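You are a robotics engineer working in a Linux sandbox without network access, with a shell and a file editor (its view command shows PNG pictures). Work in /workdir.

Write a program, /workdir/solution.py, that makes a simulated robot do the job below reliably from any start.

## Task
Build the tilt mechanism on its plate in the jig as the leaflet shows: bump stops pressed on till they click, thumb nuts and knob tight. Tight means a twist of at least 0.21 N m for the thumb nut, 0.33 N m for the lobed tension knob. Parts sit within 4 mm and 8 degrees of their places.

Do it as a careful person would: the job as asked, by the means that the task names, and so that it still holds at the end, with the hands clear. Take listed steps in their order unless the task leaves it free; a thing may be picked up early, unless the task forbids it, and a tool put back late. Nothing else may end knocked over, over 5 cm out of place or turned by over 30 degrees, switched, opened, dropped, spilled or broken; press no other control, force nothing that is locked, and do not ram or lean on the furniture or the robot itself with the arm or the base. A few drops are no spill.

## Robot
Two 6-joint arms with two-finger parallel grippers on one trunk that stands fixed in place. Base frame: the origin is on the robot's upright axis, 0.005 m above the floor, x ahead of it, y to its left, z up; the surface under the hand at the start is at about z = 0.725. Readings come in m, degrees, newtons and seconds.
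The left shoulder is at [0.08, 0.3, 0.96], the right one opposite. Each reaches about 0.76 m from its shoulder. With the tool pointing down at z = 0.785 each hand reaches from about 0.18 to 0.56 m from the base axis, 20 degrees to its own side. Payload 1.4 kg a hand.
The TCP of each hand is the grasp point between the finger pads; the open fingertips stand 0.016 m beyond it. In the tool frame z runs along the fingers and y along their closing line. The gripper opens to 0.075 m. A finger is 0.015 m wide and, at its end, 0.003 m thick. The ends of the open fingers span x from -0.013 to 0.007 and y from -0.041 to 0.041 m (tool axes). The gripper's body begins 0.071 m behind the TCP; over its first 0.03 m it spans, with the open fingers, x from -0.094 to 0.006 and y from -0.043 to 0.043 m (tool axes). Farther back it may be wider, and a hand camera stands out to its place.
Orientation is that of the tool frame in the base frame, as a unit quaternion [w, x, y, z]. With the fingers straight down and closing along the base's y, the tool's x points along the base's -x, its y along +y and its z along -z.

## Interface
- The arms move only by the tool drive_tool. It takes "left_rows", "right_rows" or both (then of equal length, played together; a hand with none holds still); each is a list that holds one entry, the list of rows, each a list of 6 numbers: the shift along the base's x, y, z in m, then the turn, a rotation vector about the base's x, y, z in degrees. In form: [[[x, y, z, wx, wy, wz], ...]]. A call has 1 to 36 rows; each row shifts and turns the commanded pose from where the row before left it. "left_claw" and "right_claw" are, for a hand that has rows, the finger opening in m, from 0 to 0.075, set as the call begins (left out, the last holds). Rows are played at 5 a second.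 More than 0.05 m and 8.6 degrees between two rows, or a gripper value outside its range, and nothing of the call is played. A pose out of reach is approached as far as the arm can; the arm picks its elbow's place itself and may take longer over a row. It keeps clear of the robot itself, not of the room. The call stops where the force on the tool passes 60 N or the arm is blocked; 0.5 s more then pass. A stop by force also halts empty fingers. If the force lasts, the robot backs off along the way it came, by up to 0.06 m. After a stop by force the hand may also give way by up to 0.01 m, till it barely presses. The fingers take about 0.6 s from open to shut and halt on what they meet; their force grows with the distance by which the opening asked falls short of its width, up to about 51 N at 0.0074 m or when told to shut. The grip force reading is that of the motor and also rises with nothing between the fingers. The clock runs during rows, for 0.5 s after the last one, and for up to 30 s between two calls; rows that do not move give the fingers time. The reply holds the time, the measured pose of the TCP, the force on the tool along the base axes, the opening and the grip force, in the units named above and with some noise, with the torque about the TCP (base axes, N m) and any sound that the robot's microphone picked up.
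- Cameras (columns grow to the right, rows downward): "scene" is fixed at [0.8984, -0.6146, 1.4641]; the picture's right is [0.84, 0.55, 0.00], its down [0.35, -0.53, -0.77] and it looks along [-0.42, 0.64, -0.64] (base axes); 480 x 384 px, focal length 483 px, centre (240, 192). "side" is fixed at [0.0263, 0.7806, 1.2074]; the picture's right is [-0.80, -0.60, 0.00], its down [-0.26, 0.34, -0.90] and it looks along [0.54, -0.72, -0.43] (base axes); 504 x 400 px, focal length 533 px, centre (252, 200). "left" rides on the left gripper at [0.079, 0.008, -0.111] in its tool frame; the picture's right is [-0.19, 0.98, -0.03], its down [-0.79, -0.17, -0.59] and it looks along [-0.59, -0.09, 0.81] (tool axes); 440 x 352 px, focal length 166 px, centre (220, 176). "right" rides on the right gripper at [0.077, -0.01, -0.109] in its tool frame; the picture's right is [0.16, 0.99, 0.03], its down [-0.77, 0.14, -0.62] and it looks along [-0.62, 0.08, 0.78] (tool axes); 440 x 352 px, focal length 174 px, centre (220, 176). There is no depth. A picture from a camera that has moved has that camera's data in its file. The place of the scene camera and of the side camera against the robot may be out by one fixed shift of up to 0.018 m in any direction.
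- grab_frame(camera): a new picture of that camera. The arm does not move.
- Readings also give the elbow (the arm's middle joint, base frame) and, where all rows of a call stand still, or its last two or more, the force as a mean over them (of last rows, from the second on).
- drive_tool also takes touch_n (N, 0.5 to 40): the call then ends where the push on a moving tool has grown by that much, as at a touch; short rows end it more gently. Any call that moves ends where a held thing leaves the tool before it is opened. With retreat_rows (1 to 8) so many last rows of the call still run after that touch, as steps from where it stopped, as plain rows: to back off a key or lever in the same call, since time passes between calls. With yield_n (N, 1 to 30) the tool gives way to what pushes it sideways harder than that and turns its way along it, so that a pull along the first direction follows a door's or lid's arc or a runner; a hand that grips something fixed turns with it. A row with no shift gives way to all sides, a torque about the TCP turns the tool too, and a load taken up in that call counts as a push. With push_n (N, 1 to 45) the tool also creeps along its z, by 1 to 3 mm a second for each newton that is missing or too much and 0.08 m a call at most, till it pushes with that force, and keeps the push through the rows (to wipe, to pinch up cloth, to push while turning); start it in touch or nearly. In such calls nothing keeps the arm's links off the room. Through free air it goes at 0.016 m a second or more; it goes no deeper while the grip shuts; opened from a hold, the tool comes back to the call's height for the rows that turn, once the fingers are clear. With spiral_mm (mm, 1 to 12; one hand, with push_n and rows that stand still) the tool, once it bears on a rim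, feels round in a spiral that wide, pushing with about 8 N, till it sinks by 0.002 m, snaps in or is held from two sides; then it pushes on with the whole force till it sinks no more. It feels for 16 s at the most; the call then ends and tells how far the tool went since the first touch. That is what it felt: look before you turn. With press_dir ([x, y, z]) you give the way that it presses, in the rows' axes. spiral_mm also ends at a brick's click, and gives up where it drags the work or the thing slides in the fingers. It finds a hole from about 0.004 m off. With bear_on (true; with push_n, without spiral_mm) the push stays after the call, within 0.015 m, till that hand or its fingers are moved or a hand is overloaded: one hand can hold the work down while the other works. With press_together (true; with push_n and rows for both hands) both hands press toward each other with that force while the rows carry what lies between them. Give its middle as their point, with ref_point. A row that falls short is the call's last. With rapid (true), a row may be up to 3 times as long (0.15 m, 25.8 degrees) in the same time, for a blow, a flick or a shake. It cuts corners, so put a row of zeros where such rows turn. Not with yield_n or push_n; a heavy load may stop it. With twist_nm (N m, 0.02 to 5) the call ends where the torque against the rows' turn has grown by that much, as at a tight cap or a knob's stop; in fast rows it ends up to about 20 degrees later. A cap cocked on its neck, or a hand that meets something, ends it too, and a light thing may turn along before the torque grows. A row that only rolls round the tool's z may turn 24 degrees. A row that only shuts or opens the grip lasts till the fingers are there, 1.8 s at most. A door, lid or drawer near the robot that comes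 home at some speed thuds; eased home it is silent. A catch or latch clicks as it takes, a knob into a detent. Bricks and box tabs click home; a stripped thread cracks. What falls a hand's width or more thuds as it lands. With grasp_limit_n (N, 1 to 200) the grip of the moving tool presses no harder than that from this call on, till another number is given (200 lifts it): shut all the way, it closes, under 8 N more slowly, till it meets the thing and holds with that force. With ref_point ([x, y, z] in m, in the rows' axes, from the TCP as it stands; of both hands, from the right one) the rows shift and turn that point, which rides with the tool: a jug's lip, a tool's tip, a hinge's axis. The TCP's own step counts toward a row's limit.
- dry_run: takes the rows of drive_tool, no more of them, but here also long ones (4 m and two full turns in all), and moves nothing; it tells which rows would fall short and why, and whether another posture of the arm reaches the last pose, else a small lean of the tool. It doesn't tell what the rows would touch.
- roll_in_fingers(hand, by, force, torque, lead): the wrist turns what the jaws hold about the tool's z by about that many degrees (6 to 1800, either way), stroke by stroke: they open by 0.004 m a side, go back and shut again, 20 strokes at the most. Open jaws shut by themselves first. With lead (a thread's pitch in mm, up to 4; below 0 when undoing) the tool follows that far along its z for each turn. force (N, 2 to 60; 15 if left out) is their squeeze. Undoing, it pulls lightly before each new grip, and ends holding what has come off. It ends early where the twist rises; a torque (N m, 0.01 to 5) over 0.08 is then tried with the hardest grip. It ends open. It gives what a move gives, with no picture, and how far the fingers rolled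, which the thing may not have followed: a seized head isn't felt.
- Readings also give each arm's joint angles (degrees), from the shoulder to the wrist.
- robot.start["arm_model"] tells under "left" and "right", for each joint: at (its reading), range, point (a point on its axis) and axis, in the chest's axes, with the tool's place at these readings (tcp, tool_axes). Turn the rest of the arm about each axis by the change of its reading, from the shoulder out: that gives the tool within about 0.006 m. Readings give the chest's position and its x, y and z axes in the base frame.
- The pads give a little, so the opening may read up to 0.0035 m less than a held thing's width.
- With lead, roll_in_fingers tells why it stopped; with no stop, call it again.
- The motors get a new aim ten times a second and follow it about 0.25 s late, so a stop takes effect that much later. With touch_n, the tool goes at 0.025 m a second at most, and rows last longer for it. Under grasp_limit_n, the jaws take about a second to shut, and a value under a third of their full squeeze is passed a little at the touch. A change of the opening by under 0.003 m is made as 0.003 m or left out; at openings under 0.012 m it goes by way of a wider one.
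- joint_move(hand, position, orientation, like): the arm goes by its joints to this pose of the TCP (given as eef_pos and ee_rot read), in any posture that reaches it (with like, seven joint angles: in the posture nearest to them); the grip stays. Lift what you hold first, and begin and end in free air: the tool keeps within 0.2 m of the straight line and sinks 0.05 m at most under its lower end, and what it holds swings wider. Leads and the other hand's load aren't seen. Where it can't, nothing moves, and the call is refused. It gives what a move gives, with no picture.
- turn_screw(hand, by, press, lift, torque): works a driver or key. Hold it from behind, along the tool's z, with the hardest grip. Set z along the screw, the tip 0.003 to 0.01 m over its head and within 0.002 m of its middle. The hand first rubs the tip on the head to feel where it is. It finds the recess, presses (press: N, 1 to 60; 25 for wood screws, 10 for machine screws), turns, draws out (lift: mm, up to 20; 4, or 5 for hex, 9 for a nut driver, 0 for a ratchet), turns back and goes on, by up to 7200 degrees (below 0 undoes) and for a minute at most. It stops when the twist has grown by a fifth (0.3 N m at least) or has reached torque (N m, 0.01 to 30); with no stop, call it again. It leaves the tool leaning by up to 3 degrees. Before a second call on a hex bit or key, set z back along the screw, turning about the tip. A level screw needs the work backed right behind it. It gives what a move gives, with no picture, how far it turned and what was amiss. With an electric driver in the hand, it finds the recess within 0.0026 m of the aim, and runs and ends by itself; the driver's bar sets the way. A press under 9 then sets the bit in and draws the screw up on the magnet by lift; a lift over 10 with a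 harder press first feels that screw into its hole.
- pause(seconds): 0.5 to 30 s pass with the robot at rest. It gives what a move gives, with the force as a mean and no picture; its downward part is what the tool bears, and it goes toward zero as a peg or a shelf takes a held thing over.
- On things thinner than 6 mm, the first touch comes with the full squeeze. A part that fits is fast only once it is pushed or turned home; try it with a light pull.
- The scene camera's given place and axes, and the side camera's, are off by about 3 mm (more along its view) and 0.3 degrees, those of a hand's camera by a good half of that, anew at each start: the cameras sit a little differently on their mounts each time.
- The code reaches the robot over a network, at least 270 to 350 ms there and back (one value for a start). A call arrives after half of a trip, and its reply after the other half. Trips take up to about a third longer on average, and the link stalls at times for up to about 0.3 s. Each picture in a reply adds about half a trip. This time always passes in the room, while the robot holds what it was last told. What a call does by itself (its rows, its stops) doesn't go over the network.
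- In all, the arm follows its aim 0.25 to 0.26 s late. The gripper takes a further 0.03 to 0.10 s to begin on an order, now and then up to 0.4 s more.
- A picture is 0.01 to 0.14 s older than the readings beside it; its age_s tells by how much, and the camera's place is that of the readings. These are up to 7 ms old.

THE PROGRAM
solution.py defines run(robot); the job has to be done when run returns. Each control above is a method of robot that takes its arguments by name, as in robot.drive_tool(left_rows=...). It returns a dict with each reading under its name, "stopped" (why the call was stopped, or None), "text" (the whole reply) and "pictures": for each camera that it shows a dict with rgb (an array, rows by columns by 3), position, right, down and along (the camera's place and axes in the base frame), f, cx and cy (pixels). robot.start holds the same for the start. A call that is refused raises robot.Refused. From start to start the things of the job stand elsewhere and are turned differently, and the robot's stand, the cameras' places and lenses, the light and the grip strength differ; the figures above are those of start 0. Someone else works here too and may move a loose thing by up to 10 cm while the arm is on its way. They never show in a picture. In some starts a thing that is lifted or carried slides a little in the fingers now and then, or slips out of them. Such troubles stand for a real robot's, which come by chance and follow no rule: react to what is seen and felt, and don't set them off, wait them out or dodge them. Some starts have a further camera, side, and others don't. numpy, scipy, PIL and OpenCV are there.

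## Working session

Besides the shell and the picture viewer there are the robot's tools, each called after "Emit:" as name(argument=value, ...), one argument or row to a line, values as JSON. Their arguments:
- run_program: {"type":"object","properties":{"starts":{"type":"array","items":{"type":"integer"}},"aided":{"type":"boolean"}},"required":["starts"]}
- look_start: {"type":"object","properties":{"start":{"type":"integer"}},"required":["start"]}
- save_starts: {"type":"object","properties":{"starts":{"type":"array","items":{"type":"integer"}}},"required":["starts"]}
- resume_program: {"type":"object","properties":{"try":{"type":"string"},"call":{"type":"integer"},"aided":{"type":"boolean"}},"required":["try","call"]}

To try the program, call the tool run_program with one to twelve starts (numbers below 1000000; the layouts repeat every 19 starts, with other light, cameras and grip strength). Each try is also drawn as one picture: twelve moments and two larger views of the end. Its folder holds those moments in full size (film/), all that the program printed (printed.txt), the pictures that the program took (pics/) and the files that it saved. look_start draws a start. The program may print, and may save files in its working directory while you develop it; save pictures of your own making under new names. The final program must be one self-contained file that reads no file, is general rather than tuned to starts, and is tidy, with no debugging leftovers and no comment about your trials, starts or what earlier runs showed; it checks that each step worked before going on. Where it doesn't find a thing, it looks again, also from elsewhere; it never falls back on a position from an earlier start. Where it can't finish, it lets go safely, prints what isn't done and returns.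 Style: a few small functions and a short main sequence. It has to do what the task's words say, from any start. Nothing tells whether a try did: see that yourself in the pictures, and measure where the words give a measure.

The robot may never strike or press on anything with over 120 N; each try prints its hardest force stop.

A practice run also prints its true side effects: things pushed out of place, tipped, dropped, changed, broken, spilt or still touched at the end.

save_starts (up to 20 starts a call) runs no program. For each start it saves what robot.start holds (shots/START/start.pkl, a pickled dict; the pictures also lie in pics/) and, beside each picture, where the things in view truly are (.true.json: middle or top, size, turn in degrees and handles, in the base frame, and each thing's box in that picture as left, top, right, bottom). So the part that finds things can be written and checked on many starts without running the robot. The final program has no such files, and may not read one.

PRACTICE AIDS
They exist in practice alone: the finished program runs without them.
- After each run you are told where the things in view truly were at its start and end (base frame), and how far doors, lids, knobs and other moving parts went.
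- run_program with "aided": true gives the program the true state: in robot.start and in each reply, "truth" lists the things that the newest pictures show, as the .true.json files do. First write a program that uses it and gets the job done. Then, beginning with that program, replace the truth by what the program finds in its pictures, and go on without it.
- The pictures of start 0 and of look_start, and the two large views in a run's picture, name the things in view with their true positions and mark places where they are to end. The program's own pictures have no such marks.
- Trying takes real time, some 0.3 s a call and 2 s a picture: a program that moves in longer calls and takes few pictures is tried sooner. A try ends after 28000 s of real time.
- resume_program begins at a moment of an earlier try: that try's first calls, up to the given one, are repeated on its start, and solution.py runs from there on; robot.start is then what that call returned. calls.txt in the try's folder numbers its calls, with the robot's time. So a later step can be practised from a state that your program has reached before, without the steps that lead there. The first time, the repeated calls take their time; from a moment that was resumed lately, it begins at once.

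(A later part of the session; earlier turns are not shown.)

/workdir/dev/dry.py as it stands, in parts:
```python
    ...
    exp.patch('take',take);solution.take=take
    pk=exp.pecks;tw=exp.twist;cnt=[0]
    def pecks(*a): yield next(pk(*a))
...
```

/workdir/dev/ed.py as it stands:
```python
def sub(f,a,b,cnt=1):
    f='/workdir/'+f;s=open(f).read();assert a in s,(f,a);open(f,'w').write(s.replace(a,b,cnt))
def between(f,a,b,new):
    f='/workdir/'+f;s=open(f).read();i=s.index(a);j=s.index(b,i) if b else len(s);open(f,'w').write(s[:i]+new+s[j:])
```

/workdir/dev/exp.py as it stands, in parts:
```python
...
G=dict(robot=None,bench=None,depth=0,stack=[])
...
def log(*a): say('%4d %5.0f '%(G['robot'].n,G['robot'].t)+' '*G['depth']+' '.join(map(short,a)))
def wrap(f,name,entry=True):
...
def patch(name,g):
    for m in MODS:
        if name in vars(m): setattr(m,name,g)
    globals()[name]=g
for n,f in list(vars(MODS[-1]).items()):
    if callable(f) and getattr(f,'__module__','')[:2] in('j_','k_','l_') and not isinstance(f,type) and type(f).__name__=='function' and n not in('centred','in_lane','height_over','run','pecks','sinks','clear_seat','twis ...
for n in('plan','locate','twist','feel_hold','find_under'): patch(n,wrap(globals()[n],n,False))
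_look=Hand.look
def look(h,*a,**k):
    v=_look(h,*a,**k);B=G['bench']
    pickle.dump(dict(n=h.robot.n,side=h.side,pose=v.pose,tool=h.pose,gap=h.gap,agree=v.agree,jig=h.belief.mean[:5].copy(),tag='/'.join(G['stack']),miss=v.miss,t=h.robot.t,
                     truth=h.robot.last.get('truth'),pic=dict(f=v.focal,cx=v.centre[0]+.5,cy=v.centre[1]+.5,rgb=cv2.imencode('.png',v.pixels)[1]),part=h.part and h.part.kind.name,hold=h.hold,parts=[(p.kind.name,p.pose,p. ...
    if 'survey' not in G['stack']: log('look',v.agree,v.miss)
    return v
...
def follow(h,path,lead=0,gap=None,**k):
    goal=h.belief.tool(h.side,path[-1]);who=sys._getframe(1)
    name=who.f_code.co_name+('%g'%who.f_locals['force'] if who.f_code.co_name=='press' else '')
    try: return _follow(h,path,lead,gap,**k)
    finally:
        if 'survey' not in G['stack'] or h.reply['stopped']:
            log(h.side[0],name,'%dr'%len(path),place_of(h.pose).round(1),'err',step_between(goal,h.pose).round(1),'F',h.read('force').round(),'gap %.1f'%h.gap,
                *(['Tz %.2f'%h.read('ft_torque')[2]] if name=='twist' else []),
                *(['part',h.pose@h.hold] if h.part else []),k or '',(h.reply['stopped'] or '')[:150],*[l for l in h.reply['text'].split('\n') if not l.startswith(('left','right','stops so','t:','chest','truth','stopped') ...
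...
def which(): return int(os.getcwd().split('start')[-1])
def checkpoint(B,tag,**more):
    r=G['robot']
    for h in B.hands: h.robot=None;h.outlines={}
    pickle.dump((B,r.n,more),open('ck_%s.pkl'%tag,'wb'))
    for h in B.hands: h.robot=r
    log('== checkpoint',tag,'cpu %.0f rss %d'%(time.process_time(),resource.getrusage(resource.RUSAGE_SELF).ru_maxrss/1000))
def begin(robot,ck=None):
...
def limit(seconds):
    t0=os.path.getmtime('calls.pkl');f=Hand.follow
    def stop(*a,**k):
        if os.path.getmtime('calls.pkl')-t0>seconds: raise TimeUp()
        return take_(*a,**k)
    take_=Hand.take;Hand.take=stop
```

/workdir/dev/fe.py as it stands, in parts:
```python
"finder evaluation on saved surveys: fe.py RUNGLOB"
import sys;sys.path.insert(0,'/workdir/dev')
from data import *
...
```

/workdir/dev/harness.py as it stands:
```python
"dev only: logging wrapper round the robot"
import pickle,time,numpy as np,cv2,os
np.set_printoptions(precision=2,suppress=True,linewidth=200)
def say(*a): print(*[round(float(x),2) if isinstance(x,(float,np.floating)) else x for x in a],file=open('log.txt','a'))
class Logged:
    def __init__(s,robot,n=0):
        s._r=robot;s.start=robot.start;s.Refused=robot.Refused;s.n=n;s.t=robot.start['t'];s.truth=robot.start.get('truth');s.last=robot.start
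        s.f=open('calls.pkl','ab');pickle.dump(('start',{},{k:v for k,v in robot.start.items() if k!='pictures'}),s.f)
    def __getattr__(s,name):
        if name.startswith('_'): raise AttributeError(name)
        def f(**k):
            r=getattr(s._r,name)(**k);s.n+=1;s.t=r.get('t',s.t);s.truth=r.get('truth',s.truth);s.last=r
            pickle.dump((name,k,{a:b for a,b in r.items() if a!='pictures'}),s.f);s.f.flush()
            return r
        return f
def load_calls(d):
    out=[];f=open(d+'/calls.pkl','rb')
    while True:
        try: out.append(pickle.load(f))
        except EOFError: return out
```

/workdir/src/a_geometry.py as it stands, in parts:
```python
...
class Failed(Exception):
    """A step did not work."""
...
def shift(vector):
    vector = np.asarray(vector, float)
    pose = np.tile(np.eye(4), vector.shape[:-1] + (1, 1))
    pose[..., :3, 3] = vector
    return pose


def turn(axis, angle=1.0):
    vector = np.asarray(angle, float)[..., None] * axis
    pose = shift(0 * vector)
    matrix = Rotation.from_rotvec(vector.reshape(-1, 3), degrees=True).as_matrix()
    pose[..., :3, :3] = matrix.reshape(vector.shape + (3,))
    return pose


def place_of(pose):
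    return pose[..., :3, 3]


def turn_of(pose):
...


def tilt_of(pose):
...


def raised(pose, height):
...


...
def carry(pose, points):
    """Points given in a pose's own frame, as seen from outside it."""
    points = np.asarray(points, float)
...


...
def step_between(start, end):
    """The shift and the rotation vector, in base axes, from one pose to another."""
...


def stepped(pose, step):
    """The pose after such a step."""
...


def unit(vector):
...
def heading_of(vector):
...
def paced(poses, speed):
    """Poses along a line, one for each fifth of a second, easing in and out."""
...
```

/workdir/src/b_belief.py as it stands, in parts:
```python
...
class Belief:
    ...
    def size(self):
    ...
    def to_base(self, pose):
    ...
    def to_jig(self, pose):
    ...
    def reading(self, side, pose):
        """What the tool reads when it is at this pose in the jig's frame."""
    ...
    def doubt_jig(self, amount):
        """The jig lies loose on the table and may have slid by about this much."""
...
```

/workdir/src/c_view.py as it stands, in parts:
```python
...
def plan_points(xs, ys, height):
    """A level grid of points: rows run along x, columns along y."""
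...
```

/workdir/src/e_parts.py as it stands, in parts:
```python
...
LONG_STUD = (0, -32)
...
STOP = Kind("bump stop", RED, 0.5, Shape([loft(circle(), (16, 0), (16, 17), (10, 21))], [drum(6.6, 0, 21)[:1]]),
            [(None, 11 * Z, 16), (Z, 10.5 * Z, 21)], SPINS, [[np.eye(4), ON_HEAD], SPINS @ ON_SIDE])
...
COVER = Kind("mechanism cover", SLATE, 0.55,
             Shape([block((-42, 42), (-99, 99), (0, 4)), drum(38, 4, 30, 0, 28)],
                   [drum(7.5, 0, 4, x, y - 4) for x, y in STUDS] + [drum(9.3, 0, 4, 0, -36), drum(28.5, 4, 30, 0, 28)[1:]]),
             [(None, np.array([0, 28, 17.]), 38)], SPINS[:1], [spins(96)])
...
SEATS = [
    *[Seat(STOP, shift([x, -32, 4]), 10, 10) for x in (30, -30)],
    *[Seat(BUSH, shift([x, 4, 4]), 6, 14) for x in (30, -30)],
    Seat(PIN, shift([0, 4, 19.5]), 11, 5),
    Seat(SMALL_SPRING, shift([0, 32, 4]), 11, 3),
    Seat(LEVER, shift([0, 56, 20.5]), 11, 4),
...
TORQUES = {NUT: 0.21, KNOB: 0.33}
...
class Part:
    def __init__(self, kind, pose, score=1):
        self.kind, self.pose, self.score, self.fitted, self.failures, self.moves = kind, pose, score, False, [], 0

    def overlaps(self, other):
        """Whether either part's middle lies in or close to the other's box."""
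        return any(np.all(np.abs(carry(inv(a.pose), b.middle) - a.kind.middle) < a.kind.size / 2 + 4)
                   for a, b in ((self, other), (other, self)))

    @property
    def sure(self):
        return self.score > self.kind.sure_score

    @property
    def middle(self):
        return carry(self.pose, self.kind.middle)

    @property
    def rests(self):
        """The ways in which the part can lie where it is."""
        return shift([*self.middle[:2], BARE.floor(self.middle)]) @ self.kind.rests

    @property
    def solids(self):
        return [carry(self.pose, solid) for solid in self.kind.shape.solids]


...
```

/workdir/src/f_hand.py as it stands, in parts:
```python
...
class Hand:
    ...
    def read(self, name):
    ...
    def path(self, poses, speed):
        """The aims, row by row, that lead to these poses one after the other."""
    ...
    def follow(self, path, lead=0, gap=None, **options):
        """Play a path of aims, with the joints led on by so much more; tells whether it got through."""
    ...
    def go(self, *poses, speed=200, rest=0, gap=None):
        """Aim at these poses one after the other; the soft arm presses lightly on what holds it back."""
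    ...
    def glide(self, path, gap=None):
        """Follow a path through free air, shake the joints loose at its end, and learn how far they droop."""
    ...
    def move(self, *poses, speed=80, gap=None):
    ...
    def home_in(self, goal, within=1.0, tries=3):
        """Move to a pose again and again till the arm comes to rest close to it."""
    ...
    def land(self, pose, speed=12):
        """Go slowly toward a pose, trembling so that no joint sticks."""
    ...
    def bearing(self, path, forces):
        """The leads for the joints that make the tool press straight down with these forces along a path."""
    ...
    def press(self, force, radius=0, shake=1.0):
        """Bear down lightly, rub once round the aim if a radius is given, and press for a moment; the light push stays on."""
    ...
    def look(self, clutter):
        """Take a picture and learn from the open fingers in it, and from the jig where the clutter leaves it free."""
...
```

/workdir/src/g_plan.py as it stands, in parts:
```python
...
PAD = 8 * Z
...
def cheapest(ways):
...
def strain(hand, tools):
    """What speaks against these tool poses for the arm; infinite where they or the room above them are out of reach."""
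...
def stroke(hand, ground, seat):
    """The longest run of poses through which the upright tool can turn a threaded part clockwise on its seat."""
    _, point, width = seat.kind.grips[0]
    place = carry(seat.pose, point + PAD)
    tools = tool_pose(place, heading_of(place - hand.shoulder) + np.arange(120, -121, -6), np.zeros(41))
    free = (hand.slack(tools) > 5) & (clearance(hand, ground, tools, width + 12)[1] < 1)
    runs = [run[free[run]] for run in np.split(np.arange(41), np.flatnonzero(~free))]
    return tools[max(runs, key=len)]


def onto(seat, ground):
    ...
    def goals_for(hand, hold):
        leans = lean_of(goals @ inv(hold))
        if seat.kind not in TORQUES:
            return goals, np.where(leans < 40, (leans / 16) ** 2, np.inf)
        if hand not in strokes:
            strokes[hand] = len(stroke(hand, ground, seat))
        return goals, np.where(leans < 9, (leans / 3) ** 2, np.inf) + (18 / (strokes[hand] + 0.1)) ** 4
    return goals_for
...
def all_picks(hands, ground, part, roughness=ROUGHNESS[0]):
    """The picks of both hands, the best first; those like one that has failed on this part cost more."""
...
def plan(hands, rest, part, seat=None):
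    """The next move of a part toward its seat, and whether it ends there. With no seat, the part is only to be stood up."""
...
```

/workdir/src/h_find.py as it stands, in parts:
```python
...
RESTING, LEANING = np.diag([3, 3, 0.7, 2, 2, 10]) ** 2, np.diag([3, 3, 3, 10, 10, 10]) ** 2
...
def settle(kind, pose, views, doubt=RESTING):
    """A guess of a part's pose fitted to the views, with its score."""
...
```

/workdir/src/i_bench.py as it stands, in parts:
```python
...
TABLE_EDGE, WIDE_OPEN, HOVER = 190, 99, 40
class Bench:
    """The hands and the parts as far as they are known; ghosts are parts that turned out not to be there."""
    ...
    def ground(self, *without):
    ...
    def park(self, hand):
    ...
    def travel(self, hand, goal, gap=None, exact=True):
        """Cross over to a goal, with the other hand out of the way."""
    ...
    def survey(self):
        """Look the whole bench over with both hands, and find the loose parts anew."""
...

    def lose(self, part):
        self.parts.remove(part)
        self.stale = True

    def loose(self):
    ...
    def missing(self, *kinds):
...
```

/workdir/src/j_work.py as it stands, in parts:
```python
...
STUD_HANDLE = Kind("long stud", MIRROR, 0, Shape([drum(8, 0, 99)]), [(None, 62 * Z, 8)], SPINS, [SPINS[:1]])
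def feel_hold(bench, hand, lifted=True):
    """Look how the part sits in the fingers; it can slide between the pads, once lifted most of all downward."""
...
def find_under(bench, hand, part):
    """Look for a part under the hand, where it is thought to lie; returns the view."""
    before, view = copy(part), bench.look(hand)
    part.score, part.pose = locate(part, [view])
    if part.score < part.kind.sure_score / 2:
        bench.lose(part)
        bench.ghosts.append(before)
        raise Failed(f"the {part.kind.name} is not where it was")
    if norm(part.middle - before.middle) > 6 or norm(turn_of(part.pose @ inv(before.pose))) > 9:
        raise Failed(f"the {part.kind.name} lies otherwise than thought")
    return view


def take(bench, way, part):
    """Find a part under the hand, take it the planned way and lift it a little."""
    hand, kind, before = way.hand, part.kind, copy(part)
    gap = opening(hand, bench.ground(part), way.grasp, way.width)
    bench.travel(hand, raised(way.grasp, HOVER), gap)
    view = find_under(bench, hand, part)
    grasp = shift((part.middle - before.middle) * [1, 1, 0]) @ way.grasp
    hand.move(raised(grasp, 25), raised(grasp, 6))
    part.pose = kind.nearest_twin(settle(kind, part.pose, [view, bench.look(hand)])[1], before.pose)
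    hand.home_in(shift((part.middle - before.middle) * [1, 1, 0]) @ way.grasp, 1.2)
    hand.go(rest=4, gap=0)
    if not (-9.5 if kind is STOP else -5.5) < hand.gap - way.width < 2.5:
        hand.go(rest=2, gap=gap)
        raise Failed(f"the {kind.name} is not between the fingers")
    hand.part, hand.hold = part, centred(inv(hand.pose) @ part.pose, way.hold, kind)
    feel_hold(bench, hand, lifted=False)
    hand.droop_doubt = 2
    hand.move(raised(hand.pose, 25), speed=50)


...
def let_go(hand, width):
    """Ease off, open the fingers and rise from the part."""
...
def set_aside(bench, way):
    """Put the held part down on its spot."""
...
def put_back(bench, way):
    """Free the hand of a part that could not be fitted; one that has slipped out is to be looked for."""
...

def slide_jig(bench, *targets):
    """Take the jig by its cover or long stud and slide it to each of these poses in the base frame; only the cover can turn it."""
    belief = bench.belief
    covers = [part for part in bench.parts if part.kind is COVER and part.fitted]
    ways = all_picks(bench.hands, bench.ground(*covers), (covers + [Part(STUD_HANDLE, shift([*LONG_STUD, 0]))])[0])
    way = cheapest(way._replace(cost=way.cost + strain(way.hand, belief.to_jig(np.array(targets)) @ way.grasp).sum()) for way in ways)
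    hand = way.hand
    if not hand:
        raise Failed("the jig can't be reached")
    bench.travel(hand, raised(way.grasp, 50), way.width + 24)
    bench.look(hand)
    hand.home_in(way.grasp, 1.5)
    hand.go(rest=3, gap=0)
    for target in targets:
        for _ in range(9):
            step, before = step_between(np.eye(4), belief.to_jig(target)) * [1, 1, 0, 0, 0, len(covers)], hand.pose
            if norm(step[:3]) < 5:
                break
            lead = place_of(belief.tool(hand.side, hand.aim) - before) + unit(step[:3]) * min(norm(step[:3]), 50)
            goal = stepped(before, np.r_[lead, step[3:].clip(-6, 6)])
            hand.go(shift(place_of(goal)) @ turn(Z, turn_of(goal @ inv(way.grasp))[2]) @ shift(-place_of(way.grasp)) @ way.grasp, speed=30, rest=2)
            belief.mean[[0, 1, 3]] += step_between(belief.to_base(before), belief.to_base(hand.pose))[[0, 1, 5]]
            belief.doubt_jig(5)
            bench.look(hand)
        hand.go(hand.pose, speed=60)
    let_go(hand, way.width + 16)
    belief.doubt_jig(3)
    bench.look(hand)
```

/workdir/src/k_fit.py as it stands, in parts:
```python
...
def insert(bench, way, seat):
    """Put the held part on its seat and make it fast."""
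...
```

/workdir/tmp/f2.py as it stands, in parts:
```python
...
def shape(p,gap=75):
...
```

```bash
cd /workdir && dev/lg 013_start3 523 572
```

```text
 523 1079 look 145 [0.63 -0.8 0.04 -0.03 0.06 -0.04]
 523 1079 < move_part True
 523 1079 < fit (cover[0 4 49] t0 h0 s0.72 [0.88 0.87 0.07 0 -0.07 0.04])
 523 1079 > fit Seat(thumb nut [28 88 38])
 523 1079 > move_part nut[-113.5 -35.7 6.4] t2 h-1 s0.80 Seat(thumb nut [28 88 38])
 523 1079 < plan (Way(left c0.3 w22 at[-114 -36 19] lean-0 hd-156 ->[28 88 38] t0) True)
 523 1079 > take Way(left c0.3 w22 at[-114 -36 19] lean-0 hd-156 ->[28 88 38] t0) nut[-113.5 -35.7 6.4] t2 h-1 s0.80
 524 1086 r cross 26r [-176 -430.2 200.1] err [2.4 -5.7 6.7 -2.1 -0.5 0.2] F [6 -2 1] gap 62.2 
 525 1094 l glide 33r [-115.2 -37.8 58.8] err [-1.7 -1.9 -0.1 -0.5 -0.4 0] F [1 -1 0] gap 46.3 
 526 1094 look 105 [0.07 -0.05 0.06 -0.09 0.06 -0.11]
 526 1094 < locate (0.67 [-113.2 -36.2 0] t1.2)
 527 1097 l glide 10r [-113.9 -34.3 25.2] err [-0.5 1.9 0.3 0 0.1 0] F [-3 5 0] gap 46.3 
 528 1097 look 89 [-0.19 0.05 0.57 -0.07 0.02 -0.02]
 529 1100 l glide 7r [-112.3 -35.9 17.4] err [1 0.2 -1.5 0.1 0.3 0] F [-2 2 0] gap 46.3 
 530 1102 l glide 7r [-113.9 -37.5 19.3] err [-0.6 -1.4 0.4 0 0.1 -0.1] F [4 -5 -2] gap 46.3 
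 531 1104 l glide 7r [-112.6 -36.2 19.2] err [0.7 -0.1 0.3 0 -0.2 0.2] F [1 -2 -1] gap 46.3 
 532 1106 l go 5r [-112.8 -36.1 18.9] err [0.4 0 0 0.1 -0.1 0.2] F [0 -1 0] gap 20.6 
 533 1106 look 79 [0.3 0.26 0.26 -0.03 0.03 -0.04]
 533 1106 < feel_hold (0.55 0.62 [-0.12 0.03 0.04 -0.04 1.28 0])
 534 1110 l glide 11r [-112.8 -33.7 43.7] err [-0.1 2.2 -0.5 0.1 0 0.1] F [0 0 -1] gap 20.6 part [-113.1 -33.8 25.1] t2.0 
 534 1110 > insert Way(left c0.3 w22 at[-114 -36 19] lean-0 hd-156 ->[28 88 38] t0) Seat(thumb nut [28 88 38])
 536 1120 l glide 42r [28 86.7 76.5] err [0.2 -0.3 -1 -0.3 0.7 -0.1] F [-2 1 -1] gap 20.5 part [28 87.6 58] t0.8 
 536 1120 > start_thread left Seat(thumb nut [28 88 38]) [28 88 38] t0.0 
 537 1120 look 120 [-0.27 -0.74 -0.2 0.02 0.03 0.02]
 537 1120 < feel_hold (0.47 0.52 [-0.17 0.03 -0.45 -0.03 -0.29 0])
 538 1122 l glide 7r [29.7 86.9 69.8] err [1.9 0 1.7 -0.3 0.2 0] F [-1 0 -1] gap 20.5 part [29.9 87.9 51.7] t0.4 
 539 1125 l glide 7r [27.4 88.2 68.5] err [-0.4 1.2 0.3 0.1 0.1 0] F [0 0 -1] gap 20.5 part [27.5 89.3 50.3] t0.1 
 540 1127 l glide 7r [28.7 86.6 68.5] err [0.9 -0.4 0.4 -0.1 0.2 -0.1] F [-1 1 0] gap 20.5 part [28.8 87.6 50.4] t0.2 
 541 1130 l land 9r [27.3 86.8 63] err [-0.5 -0.1 2.9 -0.2 0 0.3] F [1 0 1] gap 20.5 part [27.5 87.8 44.9] t0.2 
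 542 1133 l press5 11r [28.4 86.9 63.4] err [0.5 -0.1 3.2 -0.1 0.2 0.2] F [6 -1 -0] gap 20.5 part [28.5 87.9 45.2] t0.2 
 543 1141 l twist 34r [28.5 88.2 62.2] err [-0.5 -0.3 0.4 0 -0.5 0.7] F [6 -4 2] gap 20.4 Tz 0.11 part [27.7 87.7 44.1] t0.5 
 543 1141 < twist 0.14
 544 1142 l land 4r [28.5 88.3 62.3] err [-0.4 -0.2 0.5 0 -0.6 0.4] F [-1 0 0] gap 20.4 part [27.7 87.8 44.2] t0.6 
 545 1145 l land 8r [28.4 89 63.3] err [-0.6 0.5 -9.5 0.2 -0.3 0.2] F [3 -1 -5] gap 20.4 part [27.5 88.6 45.2] t0.4 
 546 1146 l go 3r [28.8 88.2 62.3] err [-0.2 -0.2 -1 0 -0.5 0.2] F [2 -1 1] gap 20.4 part [28 87.8 44.2] t0.5 
 546 1146 < start_thread True
 546 1146 > tighten left Seat(thumb nut [28 88 38]) 
 547 1148 l go 3r [28.1 89.2 62.6] err [-0.9 0.8 -0.7 0.1 -0.3 0.2] F [0 0 -1] gap 32.6 
 548 1156 l twist 34r [29.3 87.6 55.3] err [1.3 -0.4 -1.7 0 0.3 -0.1] F [6 -3 -3] gap 32.6 Tz -0.08 
 548 1156 < twist -0.08
 549 1157 l glide 7r [29.9 86.9 58.8] err [1.9 -1.1 1.8 -0.4 -0.2 0] F [0 -1 1] gap 32.6 stopped in row 2 (left hand): the force on the tool passed its limit at 60 N (the readings are from a
 550 1159 l glide 7r [28.1 87.9 56.4] err [0.1 -0.1 -0.6 0.5 0.1 0.2] F [0 0 1] gap 32.6 
 551 1161 l go 4r [27.9 87.9 56.4] err [-0.1 -0.1 -0.6 0.5 -0.1 0] F [-1 0 0] gap 19.4 
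 552 1161 look 110 [-0.2 0.57 0.5 -0.04 0.02 0.06]
 553 1164 l twist 8r [28.2 88 56.1] err [0.2 0 -0.9 0.4 -0.5 0.5] F [-1 1 0] gap 19.4 Tz 0.07 
 553 1164 < twist 0.13
 554 1166 l twist 8r [28.2 88.1 55.8] err [0.2 0.1 -1.2 0.2 -0.6 0.5] F [-5 4 0] gap 19.4 Tz 0.10 
 554 1166 < twist 0.12
 555 1168 l twist 8r [27.6 87.6 55.8] err [-0.4 -0.4 -1.2 -0.2 -0.5 0.6] F [-1 0 0] gap 19.4 Tz 0.06 
 555 1168 < twist 0.12
 556 1171 l twist 7r [27.5 87 55.4] err [-0.5 -1 -1.6 -0.4 -0.4 0.7] F [0 0 1] gap 19.4 Tz 0.11 
 556 1171 < twist 0.14
 557 1173 l twist 7r [27.7 87.4 55.7] err [-0.3 -0.6 -1.3 -0.8 -0.2 0.1] F [-1 0 1] gap 19.4 Tz 0.05 
 557 1173 < twist -0.01
 558 1175 l twist 7r [27.7 88.4 55.5] err [-0.3 0.4 -1.5 -0.6 -0.3 0.4] F [-3 3 1] gap 19.4 Tz 0.02 
 558 1175 < twist 0.06
 559 1177 l go 3r [27.8 87.9 55.7] err [-0.2 -0.1 -1.3 -0.6 -0.3 0.3] F [2 -1 1] gap 32.7 
 560 1185 l twist 34r [26.3 84.2 54.9] err [-1.7 -3.8 -2.1 -0.1 0.2 -0.5] F [2 -2 0] gap 32.7 Tz -0.06 
 560 1185 < twist -0.00
 561 1187 l glide 7r [26.8 87.1 55] err [-1.2 -0.9 -2 0.3 0.5 0] F [0 1 0] gap 32.7 
 562 1188 l go 4r [28.3 87.1 55] err [0.3 -0.9 -2 0.1 0.1 0] F [2 -2 0] gap 20.1 
 563 1191 l twist 8r [26.8 87.5 54.6] err [-1.2 -0.5 -2.4 -0.1 -0.2 0.7] F [-2 1 -0] gap 20.0 Tz 0.04 
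 563 1191 < twist 0.17
 564 1193 l twist 8r [26.1 87.8 54.2] err [-1.9 -0.2 -2.8 -0.2 -0.1 1.6] F [-2 1 -0] gap 20.0 Tz 0.17 
 564 1193 < twist 0.31
 565 1196 l twist 8r [26.6 88.9 54.6] err [-1.4 0.9 -2.4 -0.3 -0.2 1.7] F [1 1 0] gap 19.9 Tz 0.21 
 565 1196 < twist 0.30
 566 1198 l twist 7r [27.8 89.4 54.8] err [-0.2 1.4 -2.2 -0.8 -0.2 2.4] F [3 -1 1] gap 19.9 Tz 0.32 
 566 1198 < twist 0.39
 566 1198 > let_go left 22
 567 1199 l go 1r [27.9 89.9 54.9] err [0.1 0.5 1.1 -0.7 -0.4 0.3] F [9 -5 0] gap 19.9 
 568 1201 l go 3r [29.6 89.5 55] err [1.8 0.1 1.2 -0.5 -0.9 0] F [1 0 1] gap 30.1 
 569 1203 l land 9r [27.8 90.3 77.5] err [0 0.9 -2.3 -0.3 -0.8 -0.2] F [-1 1 -1] gap 30.1 
 570 1205 l go 1r [26.4 90.9 89] err [-1.4 1.6 -5.8 -0.1 -0.8 -0.2] F [0 0 -0] gap 46.4 
 571 1205 look 148 [-0.43 0.04 0.56 0.1 -0.02 0.12]
 571 1205 < move_part True
 571 1205 < fit (nut[28 88 44.5] t0 h-128 s0.64 [0.07 -0.69 3.59 -0.37 -1.18 -2.38])
 571 1205 > fit Seat(thumb nut [-28 88 38])
 571 1205 > move_part nut[-92.5 -154.4 6.2] t1 h2 s0.83 Seat(thumb nut [-28 88 38])
 571 1205 < plan (Way(left c1.5 w22 at[-93 -154 19] lean-0 hd-168 ->[-28 88 38] t0) True)
 571 1205 > take Way(left c1.5 w22 at[-93 -154 19] lean-0 hd-168 ->[-28 88 38] t0) nut[-92.5 -154.4 6.2] t1 h2 s0.83
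 572 1211 l glide 20r [-92.5 -156.5 59.5] err [0 -2 0.8 -1.3 -0.2 -0.1] F [-4 6 -0] gap 46.4 
```

```bash
cd /workdir && for r in 013_start3 013_start21 013_start25 013_start27; do echo; echo $r; grep -E "twist [0-9]+r|> tighten" runs/$r/log.txt | awk '/tighten/{printf "\n T: ";next} {for(i=1;i<=NF;i++){if($i=="Tz")t=$(i+1); if($i=="gap")g=$(i+1)}; if(g>27) printf "| "; else printf "%d ", t*100}'; done; grep -h "stopped" runs/013_*/log.txt | cut -c1-200 | head -20; ls runs/013_start3; python3 -c "
import sys;sys.path.insert(0,'dev')
from harness import *
c=load_calls('runs/013_start3');print(c[549][2]['text'])"
```

```text
013_start3
11 
 T: | 7 10 6 11 5 2 | 4 17 21 32 10 
 T: | 10 10 3 8 6 6 | 4 5 6 7 -2 6 | 4 -1 3 5 -1 -2 | 5 6 7 4 1 6 | 7 5 9 5 13 -5 | 7 2 3 7 9 3 | 5 9 25 3 
013_start21
4 
 T: | 8 10 5 6 5 9 | 4 6 6 3 8 5 | 9 6 6 12 4 8 | 5 3 4 2 7 7 | 0 2 4 11 3 9 | 9 1 8 6 5 3 | 8 7 7 6 2 6 | 7 7 8 9 0 9 | 7 3 4 8 3 7 | 9 48 5 -7 0 
 T: | 4 6 1 11 10 8 | 4 2 3 10 9 7 | 4 6 5 8 0 7 | 5 5 5 3 7 2 | 1 6 1 4 0 3 | 3 -1 5 6 2 12 | 4 1 9 7 7 
013_start25
11 -4 4 
 T: | 8 9 6 5 5 1 | 6 9 5 3 8 -1 | 9 0 -1 9 7 8 | 1 10 8 8 7 8 | 0 -2 6 -1 9 14 | 8 4 5 11 2 3 | 0 6 8 8 17 44 6 
 T: | 5 3 | 5 11 | 3 24 | 6 6 | 3 3 | 6 1 | 0 4 | -1 
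013_start27
5 
 T: | 3 7 5 7 6 8 | 7 8 7 7 9 8 | 8 3 7 10 6 8 | 9 4 6 5 16 8 
 T: | 7 4 1 9 4 5 | 6 11 4 8 4 1 | 4 10 
 T: | 6 2 9 | 4 2 7 | 2 4 -6 | 0 2 7 | -1 5 6 | 11 9 9 | 7 4 5 | 4 1 0 | 12 2 8 | 4 7 8 | 7 6 9 | 0 0 7 | 7 3 7  293   610    l glide 7r [-99.4 266.8  22.9] err [-8.3 48.3 -2.7 -9.   4.6 59.8] F [ 1. -1. -1.] gap 11.2 part [-93.7 269.   13. ] t85.3  stopped in row 3 (left hand): the force on the tool passed its
 549  1157     l glide 7r [29.9 86.9 58.8] err [ 1.9 -1.1  1.8 -0.4 -0.2  0. ] F [ 0. -1.  1.] gap 32.6  stopped in row 2 (left hand): the force on the tool passed its limit at 60 N (the readings are 
calls.pkl
calls.txt
ck_pulled.pkl
ck_s0.pkl
ck_s1.pkl
ck_s10.pkl
ck_s11.pkl
ck_s12.pkl
ck_s13.pkl
ck_s2.pkl
ck_s3.pkl
ck_s4.pkl
ck_s5.pkl
ck_s6.pkl
ck_s7.pkl
ck_s8.pkl
ck_s9.pkl
ck_survey.pkl
fe_198.pkl
fe_54.pkl
film
film.png
log.txt
pics
printed.txt
solution.py
views.pkl
t: 1156.8
left_eef_pos: [0.4234, 0.0843, 0.7939]
left_ee_rot: [-0.01, -0.679, 0.734, -0.014]
left_force: [0.1, -0.6, 1.4]
left_ft_torque: [0.05, 0.04, 0.01]
left_gripper_width: 0.032
left_grip_force: 0.1
left_joint angles: [24.4, 39.0, 0.0, 96.5, 43.4, 88.3, 110.0]
left_elbow: [0.2289, 0.223, 1.165]
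right_eef_pos: [0.2722, -0.4406, 0.93]
right_ee_rot: [0.011, 0.231, 0.972, -0.04]
right_force: [0.7, 0.2, 0.7]
right_ft_torque: [0.03, 0.05, -0.01]
right_gripper_width: 0.0611
right_grip_force: 0.0
right_joint angles: [-30.2, 4.5, 0.0, 111.1, 61.9, 94.1, -3.6]
right_elbow: [0.0948, -0.3198, 1.2229]
left joints allow a turn about the tool's z of: [230.0, 0.0]
chest position: [-0.0001, -0.0001, 0.9598]
chest axes: [[1.0, 0.0, 0.0], [0.0, 1.0, 0.0], [0.0, 0.0, 1.0]]
stops so far: 1, the hardest at 60 N
stopped in row 2 (left hand): the force on the tool passed its limit at 60 N (the readings are from after the stop); the commanded pose is now the measured one
```

```bash
cd /workdir && cat > src/k_fit.py <<'EOF'
from j_work import *
# ---------------------------------------------------------------- fitting

PECKS = plan_points(np.arange(-4, 4.1, 0.5), np.arange(-4, 4.1, 0.5), 0).reshape(-1, 3)
# The mean of so many readings of the twist has to pass the torque by so much, as the joints' friction shows in them.
TWIST_MARGINS = {1: 0.25, 3: 0.12, 8: 0.06}


def offset_from(hand, goal):
    return place_of(hand.pose @ hand.hold - goal)


def is_down(hand, goal, height):
    """Whether the part is still held, in line with its goal and less than this height over it."""
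    offset = offset_from(hand, goal)
    return hand.gap > 3 and norm(offset[:2]) < 4.5 and offset[2] < height


def pecks(bench, hand, seat, goal):
    """Press the held part on the rim of its seat again and again, each time where the way in is most likely to be."""
    odds = 1 / (2 + np.sum(PECKS ** 2, 1)) ** 2
    bench.travel(hand, raised(goal @ inv(hand.hold), seat.rim + 12))
    for attempt in range(12):
        if attempt % 3 == 0 or hand.gap < 3:
            feel_hold(bench, hand)
        tool = shift(PECKS[odds.argmax()]) @ goal @ inv(hand.hold)
        hand.home_in(raised(tool, seat.rim + 4))
        hand.land(raised(tool, seat.rim - 1.5))
        odds *= 1 - 0.8 * np.exp(-np.sum((PECKS - offset_from(hand, goal))[:, :2] ** 2, 1) / 1.2)
        hand.press(min(seat.force, 6), radius=3 * (attempt % 3))
        yield tool
        hand.go(raised(tool, seat.rim + 9), speed=50)
        bench.belief.doubt_jig(0.25)
    raise Failed(f"the {hand.part.kind.name} does not go on")


def push_down(hand, seat, goal, tool):
    """Lower a part that is over its rim and press it home; tells whether it got there."""
    hand.land(raised(tool, -1.5), speed=30)
    hand.press(seat.force)
    return is_down(hand, goal, min(seat.rim / 2.5, 5))


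def swing_cover(bench, hand, seat):
    """Swing the cover round the long stud till its other holes find their studs."""
    hand.land(raised(seat.pose @ inv(hand.hold), 20), speed=30)
    feel_hold(bench, hand)
    for angle in (0, 0.6, -0.6, 0, 1.2, -1.2, 1.8, -1.8):
        tool = shift([*LONG_STUD, 0]) @ turn(Z, angle) @ inv(shift([*LONG_STUD, 0])) @ seat.pose @ inv(hand.hold)
        hand.land(raised(tool, 18), speed=30)
        hand.land(raised(tool, 10))
        hand.press(seat.force)
        if is_down(hand, seat.pose, 9) and push_down(hand, seat, seat.pose, tool):
            return True
    return False


def slide_on(bench, hand, seat, goal):
    """Get the held part over the rim of its seat and down to its goal."""
    for tool in pecks(bench, hand, seat, goal):
        if seat.force > 6 and not is_down(hand, goal, seat.rim - 2.5):
            hand.press(seat.force)
        if is_down(hand, goal, seat.rim - 2.5):
            if swing_cover(bench, hand, seat) if seat.kind is COVER else push_down(hand, seat, goal, tool):
                return


def press_till_click(hand, forces):
    for force in forces:
        if "snap" not in hand.heard:
            hand.press(force, shake=force < 25)
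    return "snap" in hand.heard


def click_home(bench, hand, seat):
    """Press a bump stop that stands on its peg with the shut fingertips till it clicks."""
    top = hand.pose @ shift(carry(inv(hand.pose) @ seat.pose, seat.kind.size * Z) - 16.5 * Z)
    for _ in range(3):
        hand.move(raised(top, 25), gap=0)
        bench.look(hand)
        hand.home_in(raised(top, 4))
        hand.go(raised(top, -3), speed=10)
        clicked = press_till_click(hand, (35, 45, 53))
        hand.go(raised(top, HOVER), speed=60)
        if clicked:
            return
    raise Failed("the bump stop does not click")


def arc_path(hand, tools):
    return paced(np.array([hand.aim] + [hand.belief.reading(hand.side, tool) for tool in tools]), 60)


def start_thread(bench, hand, seat, tools):
    """Set the held nut or knob on its stud and turn it till it holds against a light pull."""
    goal = seat.pose @ turn(Z, heading_of((tools[0] @ hand.hold)[:3, 0]))
    for tool in pecks(bench, hand, seat, goal):
        arc = tools @ inv(tools[0]) @ raised(tool, offset_from(hand, goal)[2] - 1)
        path = arc_path(hand, arc)
        hand.follow(path, hand.bearing(path, 3))
        hand.land(arc[-1])
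        low = offset_from(hand, goal)[2]
        hand.land(raised(arc[-1], 11), speed=25)
        if is_down(hand, goal, low + 4):
            hand.go(raised(arc[-1], 1.5), speed=30)
            hand.part.pose, hand.part = hand.pose @ hand.hold, None
            return
        hand.follow(arc_path(hand, raised(arc[::-1], 11)))


def feels_tight(hand, tools, torque):
    """Turn on in small steps; tells whether the twist stays clearly over this torque."""
    twists = []
    for tool in tools:
        hand.go(tool)
        twists.append(hand.read("ft_torque")[2])
        if any(sum(twists[-count:]) > count * (torque + margin) for count, margin in TWIST_MARGINS.items()):
            return True
    return False


def tighten(bench, hand, seat, tools):
    """Turn a nut or knob down its thread, stroke by stroke; once it resists, try with a new grip whether it is tight."""
    torque, resists = TORQUES[seat.kind], False
    for _ in range(1200 // len(tools)):
        hand.glide([hand.aim] * 3 + arc_path(hand, tools[::-1]), gap=seat.kind.size[0] + 11)
        bench.look(hand)
        if norm(place_of(hand.pose - tools[0])) > 2:
            hand.home_in(tools[0], 2)
        hand.go(rest=3, gap=0)
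        if hand.gap < seat.kind.size[0] / 2:
            break
        if resists and feels_tight(hand, tools[1:9], torque):
            return
        through = hand.follow(arc_path(hand, tools[8 * resists:]), twist_nm=torque + 0.04)
        resists = not through or hand.read("ft_torque")[2] > torque
    let_go(hand, seat.kind.size[0])
    raise Failed(f"the {seat.kind.name} does not get tight")


def insert(bench, way, seat):
    """Put the held part on its seat and make it fast."""
    hand, part = way.hand, way.hand.part
    hand.heard = ""
    if part.kind in TORQUES:
        tools = stroke(hand, bench.ground(part), seat)
        start_thread(bench, hand, seat, tools)
        tighten(bench, hand, seat, tools)
    else:
        slide_on(bench, hand, seat, way.goal)
    fast = part.kind is not STOP or press_till_click(hand, (15, 22))
    let_go(hand, way.width)
    if not fast:
        click_home(bench, hand, seat)
    part.fitted, part.pose = True, way.goal
    bench.look(hand)
EOF
cat > src/l_job.py <<'EOF'
from k_fit import *
# ---------------------------------------------------------------- the job

WORK_PLACE = np.array([398., 0, 0])


def move_part(bench, part, seat=None):
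    """Make one move with a part, toward its seat or just to where it can stand; tells whether there was one to try."""
    part.failures = [grasp for grasp in bench.failures if norm(place_of(grasp) - part.middle) < 40]
    way, last = plan(bench.hands, bench.ground(part), part, seat)
    if not way.hand:
        return False
    part.moves += 1
    try:
        take(bench, way, part)
        if last and seat:
            insert(bench, way, seat)
        else:
            set_aside(bench, way)
    except Failed:
        bench.failures.append(way.grasp)
        if way.hand.part:
            put_back(bench, way)
    return True


def in_lane(part):
    """Whether a part lies on the table between the jig and the robot."""
    return part.middle[0] < -120 and abs(part.middle[1]) < 500


def clear_lane(bench):
    """Lift onto the jig what lies in its way, then stand up what would roll when it is pulled."""
    for _ in range(40):
        while bench.stale or bench.surveys < 2 and bench.missing(*EASIEST_FIRST):
            bench.survey()
        parts = [part for part in bench.loose() if part.moves < 6 and (in_lane(part) or part.kind.round and part.lying)]
        if not any(move_part(bench, part) for part in sorted(parts, key=lambda part: part.lying)):
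            return


def draw_jig_near(bench):
    """Pull the jig to where the hands can work upright on it, and ease it off what it may have pushed along."""
    clear_lane(bench)
    pushing = bench.missing(*EASIEST_FIRST) > 0 or any(map(in_lane, bench.parts))
    slide_jig(bench, [WORK_PLACE - 26 * X] * pushing + [WORK_PLACE])


def neighbours(bench, part, distance):
    """The other loose parts that come this close to a part, as seen from above."""
    def outline(part):
        return carry(part.pose, part.kind.shape.points)[:, :2]
    return [other for other in bench.loose()
            if other is not part and norm(outline(other)[:, None] - outline(part), axis=-1).min() < distance]


def make_room(bench, part):
    """Move a neighbour of a part that can't be taken; failing that, nudge the part with the jig and look anew."""
    if not any(move_part(bench, other) for other in neighbours(bench, part, 45) if other.moves < 6):
        bench.ghosts.append(part)
        slide_jig(bench, [WORK_PLACE + 28 * unit(part.middle * [3, 1, 0]), WORK_PLACE])


def fit(bench, seat):
    """Get a part onto its seat, in as many moves as it takes."""
    last_survey = bench.surveys + 5
    for _ in range(16):
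        if bench.stale and bench.surveys < last_survey:
            bench.survey()
        parts = sorted((part for part in bench.loose() if part.kind is seat.kind), key=lambda part: norm(part.middle - place_of(seat.pose)))
        in_way = [part for part in neighbours(bench, Part(seat.kind, seat.pose), 8) if part not in parts]
        if not parts:
            bench.stale = True
        elif not any(move_part(bench, part) for part in in_way) and not any(move_part(bench, part, seat) for part in parts):
            make_room(bench, parts[0])
        if any(part.fitted for part in parts):
            return
    raise Failed(f"a {seat.kind.name} could not be fitted")


def assemble(bench):
    draw_jig_near(bench)
    for seat in SEATS:
        fit(bench, seat)


def return_jig(bench):
    """Push the jig back to where it lay, stopping a little short of the leaflet."""
    slide_jig(bench, [(bench.home[0, 3] - 18, bench.home[1, 3], turn_of(bench.home)[2])])


def clear_hands(bench):
    for hand in bench.hands:
        bench.park(hand)


def run(robot):
    bench = Bench(robot)
    for step in (assemble, return_jig, clear_hands):
        try:
            step(bench)
        except (Failed, robot.Refused) as reason:
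            print(f"Not done: {reason}.")
    for seat in SEATS[sum(part.fitted for part in bench.parts):]:
        print(f"Not fitted: a {seat.kind.name}.")
EOF
python3 - <<'EOF'
import sys;sys.path.insert(0,'/workdir/dev')
from ed import *
between('src/j_work.py','def slide_jig',None,'''def drag_jig(bench, way, target, turning):
    """Lead the hand that holds the jig on, in short stages, till the jig is at this pose in the base frame."""
    hand, belief = way.hand, bench.belief
    for _ in range(9):
        step, before = step_between(np.eye(4), belief.to_jig(target)), hand.pose
        if norm(step[:3]) < 5:
            break
        lead = place_of(belief.tool(hand.side, hand.aim) - before) + step[:3] * min(50 / norm(step[:3]), 1)
        hand.go(stepped(way.grasp, np.r_[lead[:2], 0, 0, 0, step[5].clip(-turning, turning)]), speed=30, rest=2)
        belief.mean[[0, 1, 3]] += step_between(belief.to_base(before), belief.to_base(hand.pose))[[0, 1, 5]]
        belief.doubt_jig(5)
        bench.look(hand)
    hand.go(way.grasp, speed=60)


def slide_jig(bench, places):
    """Take the jig by its cover or long stud and slide it to each x, y and heading; only the cover can turn it."""
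    belief = bench.belief
    targets = np.array([shift([x, y, belief.mean[2]]) @ turn(Z, heading) for x, y, heading in places])
    covers = [part for part in bench.parts if part.kind is COVER and part.fitted]
    ways = all_picks(bench.hands, bench.ground(*covers), covers[0] if covers else Part(STUD_HANDLE, shift([*LONG_STUD, 0])))
    way = cheapest(way._replace(cost=way.cost + strain(way.hand, belief.to_jig(targets) @ way.grasp).clip(0, 99).sum()) for way in ways)
    if not way.hand:
        raise Failed("the jig can't be reached")
    bench.travel(way.hand, raised(way.grasp, 50), way.width + 24)
    bench.look(way.hand)
    way.hand.home_in(way.grasp, 1.5)
    way.hand.go(rest=3, gap=0)
    for target in targets:
        drag_jig(bench, way, target, 8 * len(covers))
    let_go(way.hand, way.width + 16)
    belief.doubt_jig(3)
    bench.look(way.hand)
    bench.stale, bench.failures = True, []
''')
sub('src/e_parts.py','''    @property
    def middle(self):
        return carry(self.pose, self.kind.middle)
''','''    @property
    def lying(self):
        return 20 < tilt_of(self.pose) < 160

    @property
    def middle(self):
        return carry(self.pose, self.kind.middle)
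''')
sub('src/g_plan.py','''    place = carry(seat.pose, point + PAD)
''','''    place = carry(seat.pose, point + PAD + 3 * Z)
''')
sub('src/g_plan.py','''    return tools[max(runs, key=len)]
''','''    run = max(runs, key=len)
    return tools[run if seat.kind.round else run[:(len(run) - 1) // 10 * 10 + 1]]
''')
sub('src/g_plan.py','''can turn a threaded part clockwise on its seat."""''','''can turn a threaded part clockwise, by whole lobes if it has any."""''')
EOF
grep -n "def stroke" -A12 src/g_plan.py
```

```text
95:def stroke(hand, ground, seat):
96-    """The longest run of poses through which the upright tool can turn a threaded part clockwise, by whole lobes if it has any."""
97-    _, point, width = seat.kind.grips[0]
98-    place = carry(seat.pose, point + PAD + 3 * Z)
99-    tools = tool_pose(place, heading_of(place - hand.shoulder) + np.arange(120, -121, -6), np.zeros(41))
100-    free = (hand.slack(tools) > 5) & (clearance(hand, ground, tools, width + 12)[1] < 1)
101-    runs = [run[free[run]] for run in np.split(np.arange(41), np.flatnonzero(~free))]
102-    run = max(runs, key=len)
103-    return tools[run if seat.kind.round else run[:(len(run) - 1) // 10 * 10 + 1]]
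104-
105-
106-def onto(seat, ground):
107-    """Goals on a seat; the tool needs to stand upright and a long stroke to turn a thread, and had better stand so elsewhere."""
```

```bash
cd /workdir && python3 - <<'EOF'
import sys;sys.path.insert(0,'/workdir/dev')
from ed import *
sub('src/g_plan.py','''        return goals, np.where(leans < 9, (leans / 3) ** 2, np.inf) + (18 / (strokes[hand] + 0.1)) ** 4''',
'''        return goals, np.where(leans < 9, (leans / 3) ** 2, np.inf) + ((18 / strokes[hand]) ** 4 if strokes[hand] > 9 else np.inf)''')
sub('src/i_bench.py','''    def lose(self, part):
        self.parts.remove(part)
        self.stale = True
''','''    def lose(self, part, *ghosts):
        self.parts.remove(part)
        self.ghosts, self.stale = self.ghosts + list(ghosts), True
''')
sub('src/j_work.py','''        bench.lose(part)
        bench.ghosts.append(before)
''','''        bench.lose(part, before)
''')
sub('src/j_work.py','''        hand.go(rest=2, gap=gap)
        raise''','''        hand.go(rest=2, gap=gap)
        if len(part.failures) % 3 == 2:
            bench.lose(part, before)
        raise''')
sub('src/l_job.py','''    """The other loose parts that come this close to a part, as seen from above."""''','''    """The other loose parts that come this close to a part, as seen from above, and are worth another move."""''')
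sub('src/l_job.py','''            if other is not part and norm(''','''            if other is not part and other.moves < 6 and norm(''')
sub('src/l_job.py',''' if other.moves < 6):''','''):''')
sub('dev/exp.py',"""n not in('centred','in_lane','height_over','run','pecks','sinks','clear_seat','twist','feel_hold','find_under')""","""n not in('centred','in_lane','offset_from','run','pecks','is_down','arc_path','neighbours','feel_hold','find_under','press_till_click')""")
sub('dev/exp.py',"""for n in('plan','locate','twist','feel_hold','find_under'): patch(n,wrap(globals()[n],n,False))
""","""for n in('plan','locate','feel_hold','find_under'): patch(n,wrap(globals()[n],n,False))
Bench.confirms=wrap(Bench.confirms,'confirms')
_feel=feel_hold
def feel_hold(B,h,*a,**k):
    b=h.hold;_feel(B,h,*a,**k);log('hold moved',step_between(b,h.hold).round(1))
patch('feel_hold',feel_hold)
_fit=fit
def fit(B,seat):
    _fit(B,seat);s,p=settle(seat.kind,seat.pose,[G['view']],LEANING);log('FITTED',seat,'seen',s,step_between(seat.pose,p).round(1))
    checkpoint(B,'s%d'%[x is seat for x in SEATS].index(True))
patch('fit',fit)
""")
sub('dev/exp.py',"v=_look(h,*a,**k);B=G['bench']","v=G['view']=_look(h,*a,**k);B=G['bench']")
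sub('dev/exp.py',"""('%g'%who.f_locals['force'] if""","""('%g/%g'%(who.f_locals['force'],who.f_locals['radius']) if""")
sub('dev/exp.py',"""if name=='twist' else""","""if {'tighten','start_thread'}&set(G['stack']) else""")
between('dev/dry.py',"    pk=exp.pecks",None,'''    exp.patch('is_down',lambda *a:True);ft=exp.feels_tight;cnt=[0];dt=R.drive_tool
    def drive(**k):
        r=dt(**k);cnt[0]+='twist_nm' in k
        if cnt[0]%4==3: r['left_ft_torque']=r['right_ft_torque']=[0,0,.46]
        if 'click_home' in exp.G['stack']: r['heard']='snap'
        return r
    R.drive_tool=drive
    solution.run(R)
''')
EOF
cat > solution.py <<'EOF'
import sys;sys.path.insert(0,'/workdir/dev')
from exp import *
def run(robot):
    B=begin(robot);limit(7000)
    try:
        try:
            B.survey();checkpoint(B,'survey')
            draw_jig_near(B)
            B.survey();checkpoint(B,'pulled')
            for i,seat in enumerate(SEATS):
                if which()>=19 and (i<7 or 12<i<16): continue
                fit(B,seat)
        except Failed: say(traceback.format_exc())
        return_jig(B);clear_hands(B)
    except BaseException: say(traceback.format_exc())
EOF
cp solution.py dev/main_015.py; (time python3 dev/dry.py 3) 2>&1 | tail -8; tail -30 tmp/dry_start3/log.txt | cut -c1-170; grep -c . tmp/dry_start3/log.txt; grep -E "FAILED|checkpoint" tmp/dry_start3/log.txt | cut -c1-100
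```

```text
real	0m39.427s
user	0m42.438s
sys	0m0.658s
 834  1828     r go 3r [  0. -32. 116.] err [ 0.  0.  0.  0. -0. -0.] F [-0. -1. -0.] gap 51.0   
 835  1830     r land 9r [  0. -32. 142.] err [ 0.  0. -0.  0. -0. -0.] F [-0. -1. -0.] gap 51.0   
 836  1831     r go 1r [  0. -32. 157.] err [ 0. -0.  0.  0. -0. -0.] F [-0. -1. -0.] gap 67.0   
 837  1831    look 0 [ 0.  0.  0. -0. -0. -0.]
 837  1831  < move_part True
 837  1831 FITTED Seat(tension knob [  0. -32.  86.]) seen 0.60 [0. 0. 0. 0. 0. 0.]
 837  1831 == checkpoint s18 cpu 43 rss 176
 837  1831 > return_jig 
 837  1831  > slide_jig  ((498.20 41.80 -2.00))
 838  1838   r cross 24r [-117.5 -442.3  193.8] err [-0. -0.  0. -0.  0. -0.] F [-0. -1. -0.] gap 67.0   
 839  1842   l glide 20r [  0.5  33.6 108.8] err [ 0. -0.  0.  0.  0.  0.] F [ 1. -1.  1.] gap 62.0   
 840  1842   look 0 [ 0.  0.  0. -0.  0. -0.]
 841  1846   l glide 12r [ 0.5 33.6 58.8] err [ 0. -0.  0.  0. -0.  0.] F [ 1. -1.  1.] gap 62.0   
 842  1848   l go 4r [ 0.5 33.6 58.8] err [ 0. -0. -0.  0. -0.  0.] F [ 1. -1.  1.] gap 43.0   
 842  1848   > drag_jig  Way(left c0.3 w38 at[ 1. 34. 59.] lean-12 hd72) [498.2  41.8 737.7] t0.0 8
 843  1851    l go 13r [46.1 54.2 58.8] err [-0. -0.  0. -0. -0.  0.] F [ 1. -1.  1.] gap 43.0   
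 844  1851    look 0 [ 0.  0.  0. -0.  0.  0.]
 845  1855    l go 13r [46.  54.4 58.8] err [ 0. -0.  0. -0. -0.  0.] F [ 1. -1.  1.] gap 43.0   
 846  1855    look 0 [ 0.  0.  0. -0.  0.  0.]
 847  1858    l go 5r [10.1 38.1 58.8] err [ 0. -0.  0. -0. -0.  0.] F [ 1. -1.  1.] gap 43.0   
 848  1858    look 0 [ 0.  0.  0. -0. -0.  0.]
 849  1859    l go 1r [ 0.5 33.6 58.8] err [ 0. -0.  0. -0. -0.  0.] F [ 1. -1.  1.] gap 43.0   
 849  1859   > let_go left 54
 850  1860    l go 1r [ 0.5 33.6 57.8] err [ 0. -0.  0. -0. -0.  0.] F [ 1. -1.  1.] gap 43.0   
 851  1862    l go 3r [ 0.5 33.6 57.8] err [ 0. -0.  0. -0. -0.  0.] F [ 1. -1.  1.] gap 62.0   
 852  1864    l land 9r [ 0.5 33.6 83.8] err [ 0. -0.  0. -0. -0.  0.] F [ 1. -1.  1.] gap 62.0   
 853  1865    l go 1r [ 0.5 33.6 98.8] err [ 0. -0. -0. -0. -0.  0.] F [ 1. -1.  1.] gap 76.5   
 854  1865   look 0 [ 0.  0.  0. -0.  0.  0.]
 854  1865 > clear_hands 
 855  1869  l cross 14r [-246.6  387.6  193.8] err [ 0. -0. -0. -0. -0.  0.] F [ 1. -1.  1.] gap 76.5   
1180
  54    82 == checkpoint survey cpu 3 rss 116
 195   324 == checkpoint pulled cpu 12 rss 176
 259   463 == checkpoint s0 cpu 16 rss 176
 287   521 == checkpoint s1 cpu 17 rss 176
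 308   570 == checkpoint s2 cpu 18 rss 176
 347   649 == checkpoint s3 cpu 20 rss 176
 368   693 == checkpoint s4 cpu 21 rss 176
 389   736 == checkpoint s5 cpu 22 rss 176
 427   807 == checkpoint s6 cpu 24 rss 176
 449   854 == checkpoint s7 cpu 25 rss 176
 471   904 == checkpoint s8 cpu 27 rss 176
 492   949 == checkpoint s9 cpu 28 rss 176
 513   993 == checkpoint s10 cpu 30 rss 176
 539  1050 == checkpoint s11 cpu 30 rss 176
 582  1178 == checkpoint s12 cpu 32 rss 176
 647  1362 == checkpoint s13 cpu 35 rss 176
 707  1513 == checkpoint s14 cpu 38 rss 176
 750  1611 == checkpoint s15 cpu 40 rss 176
 772  1657 == checkpoint s16 cpu 41 rss 176
 793  1705 == checkpoint s17 cpu 41 rss 176
 837  1831 == checkpoint s18 cpu 43 rss 176
```

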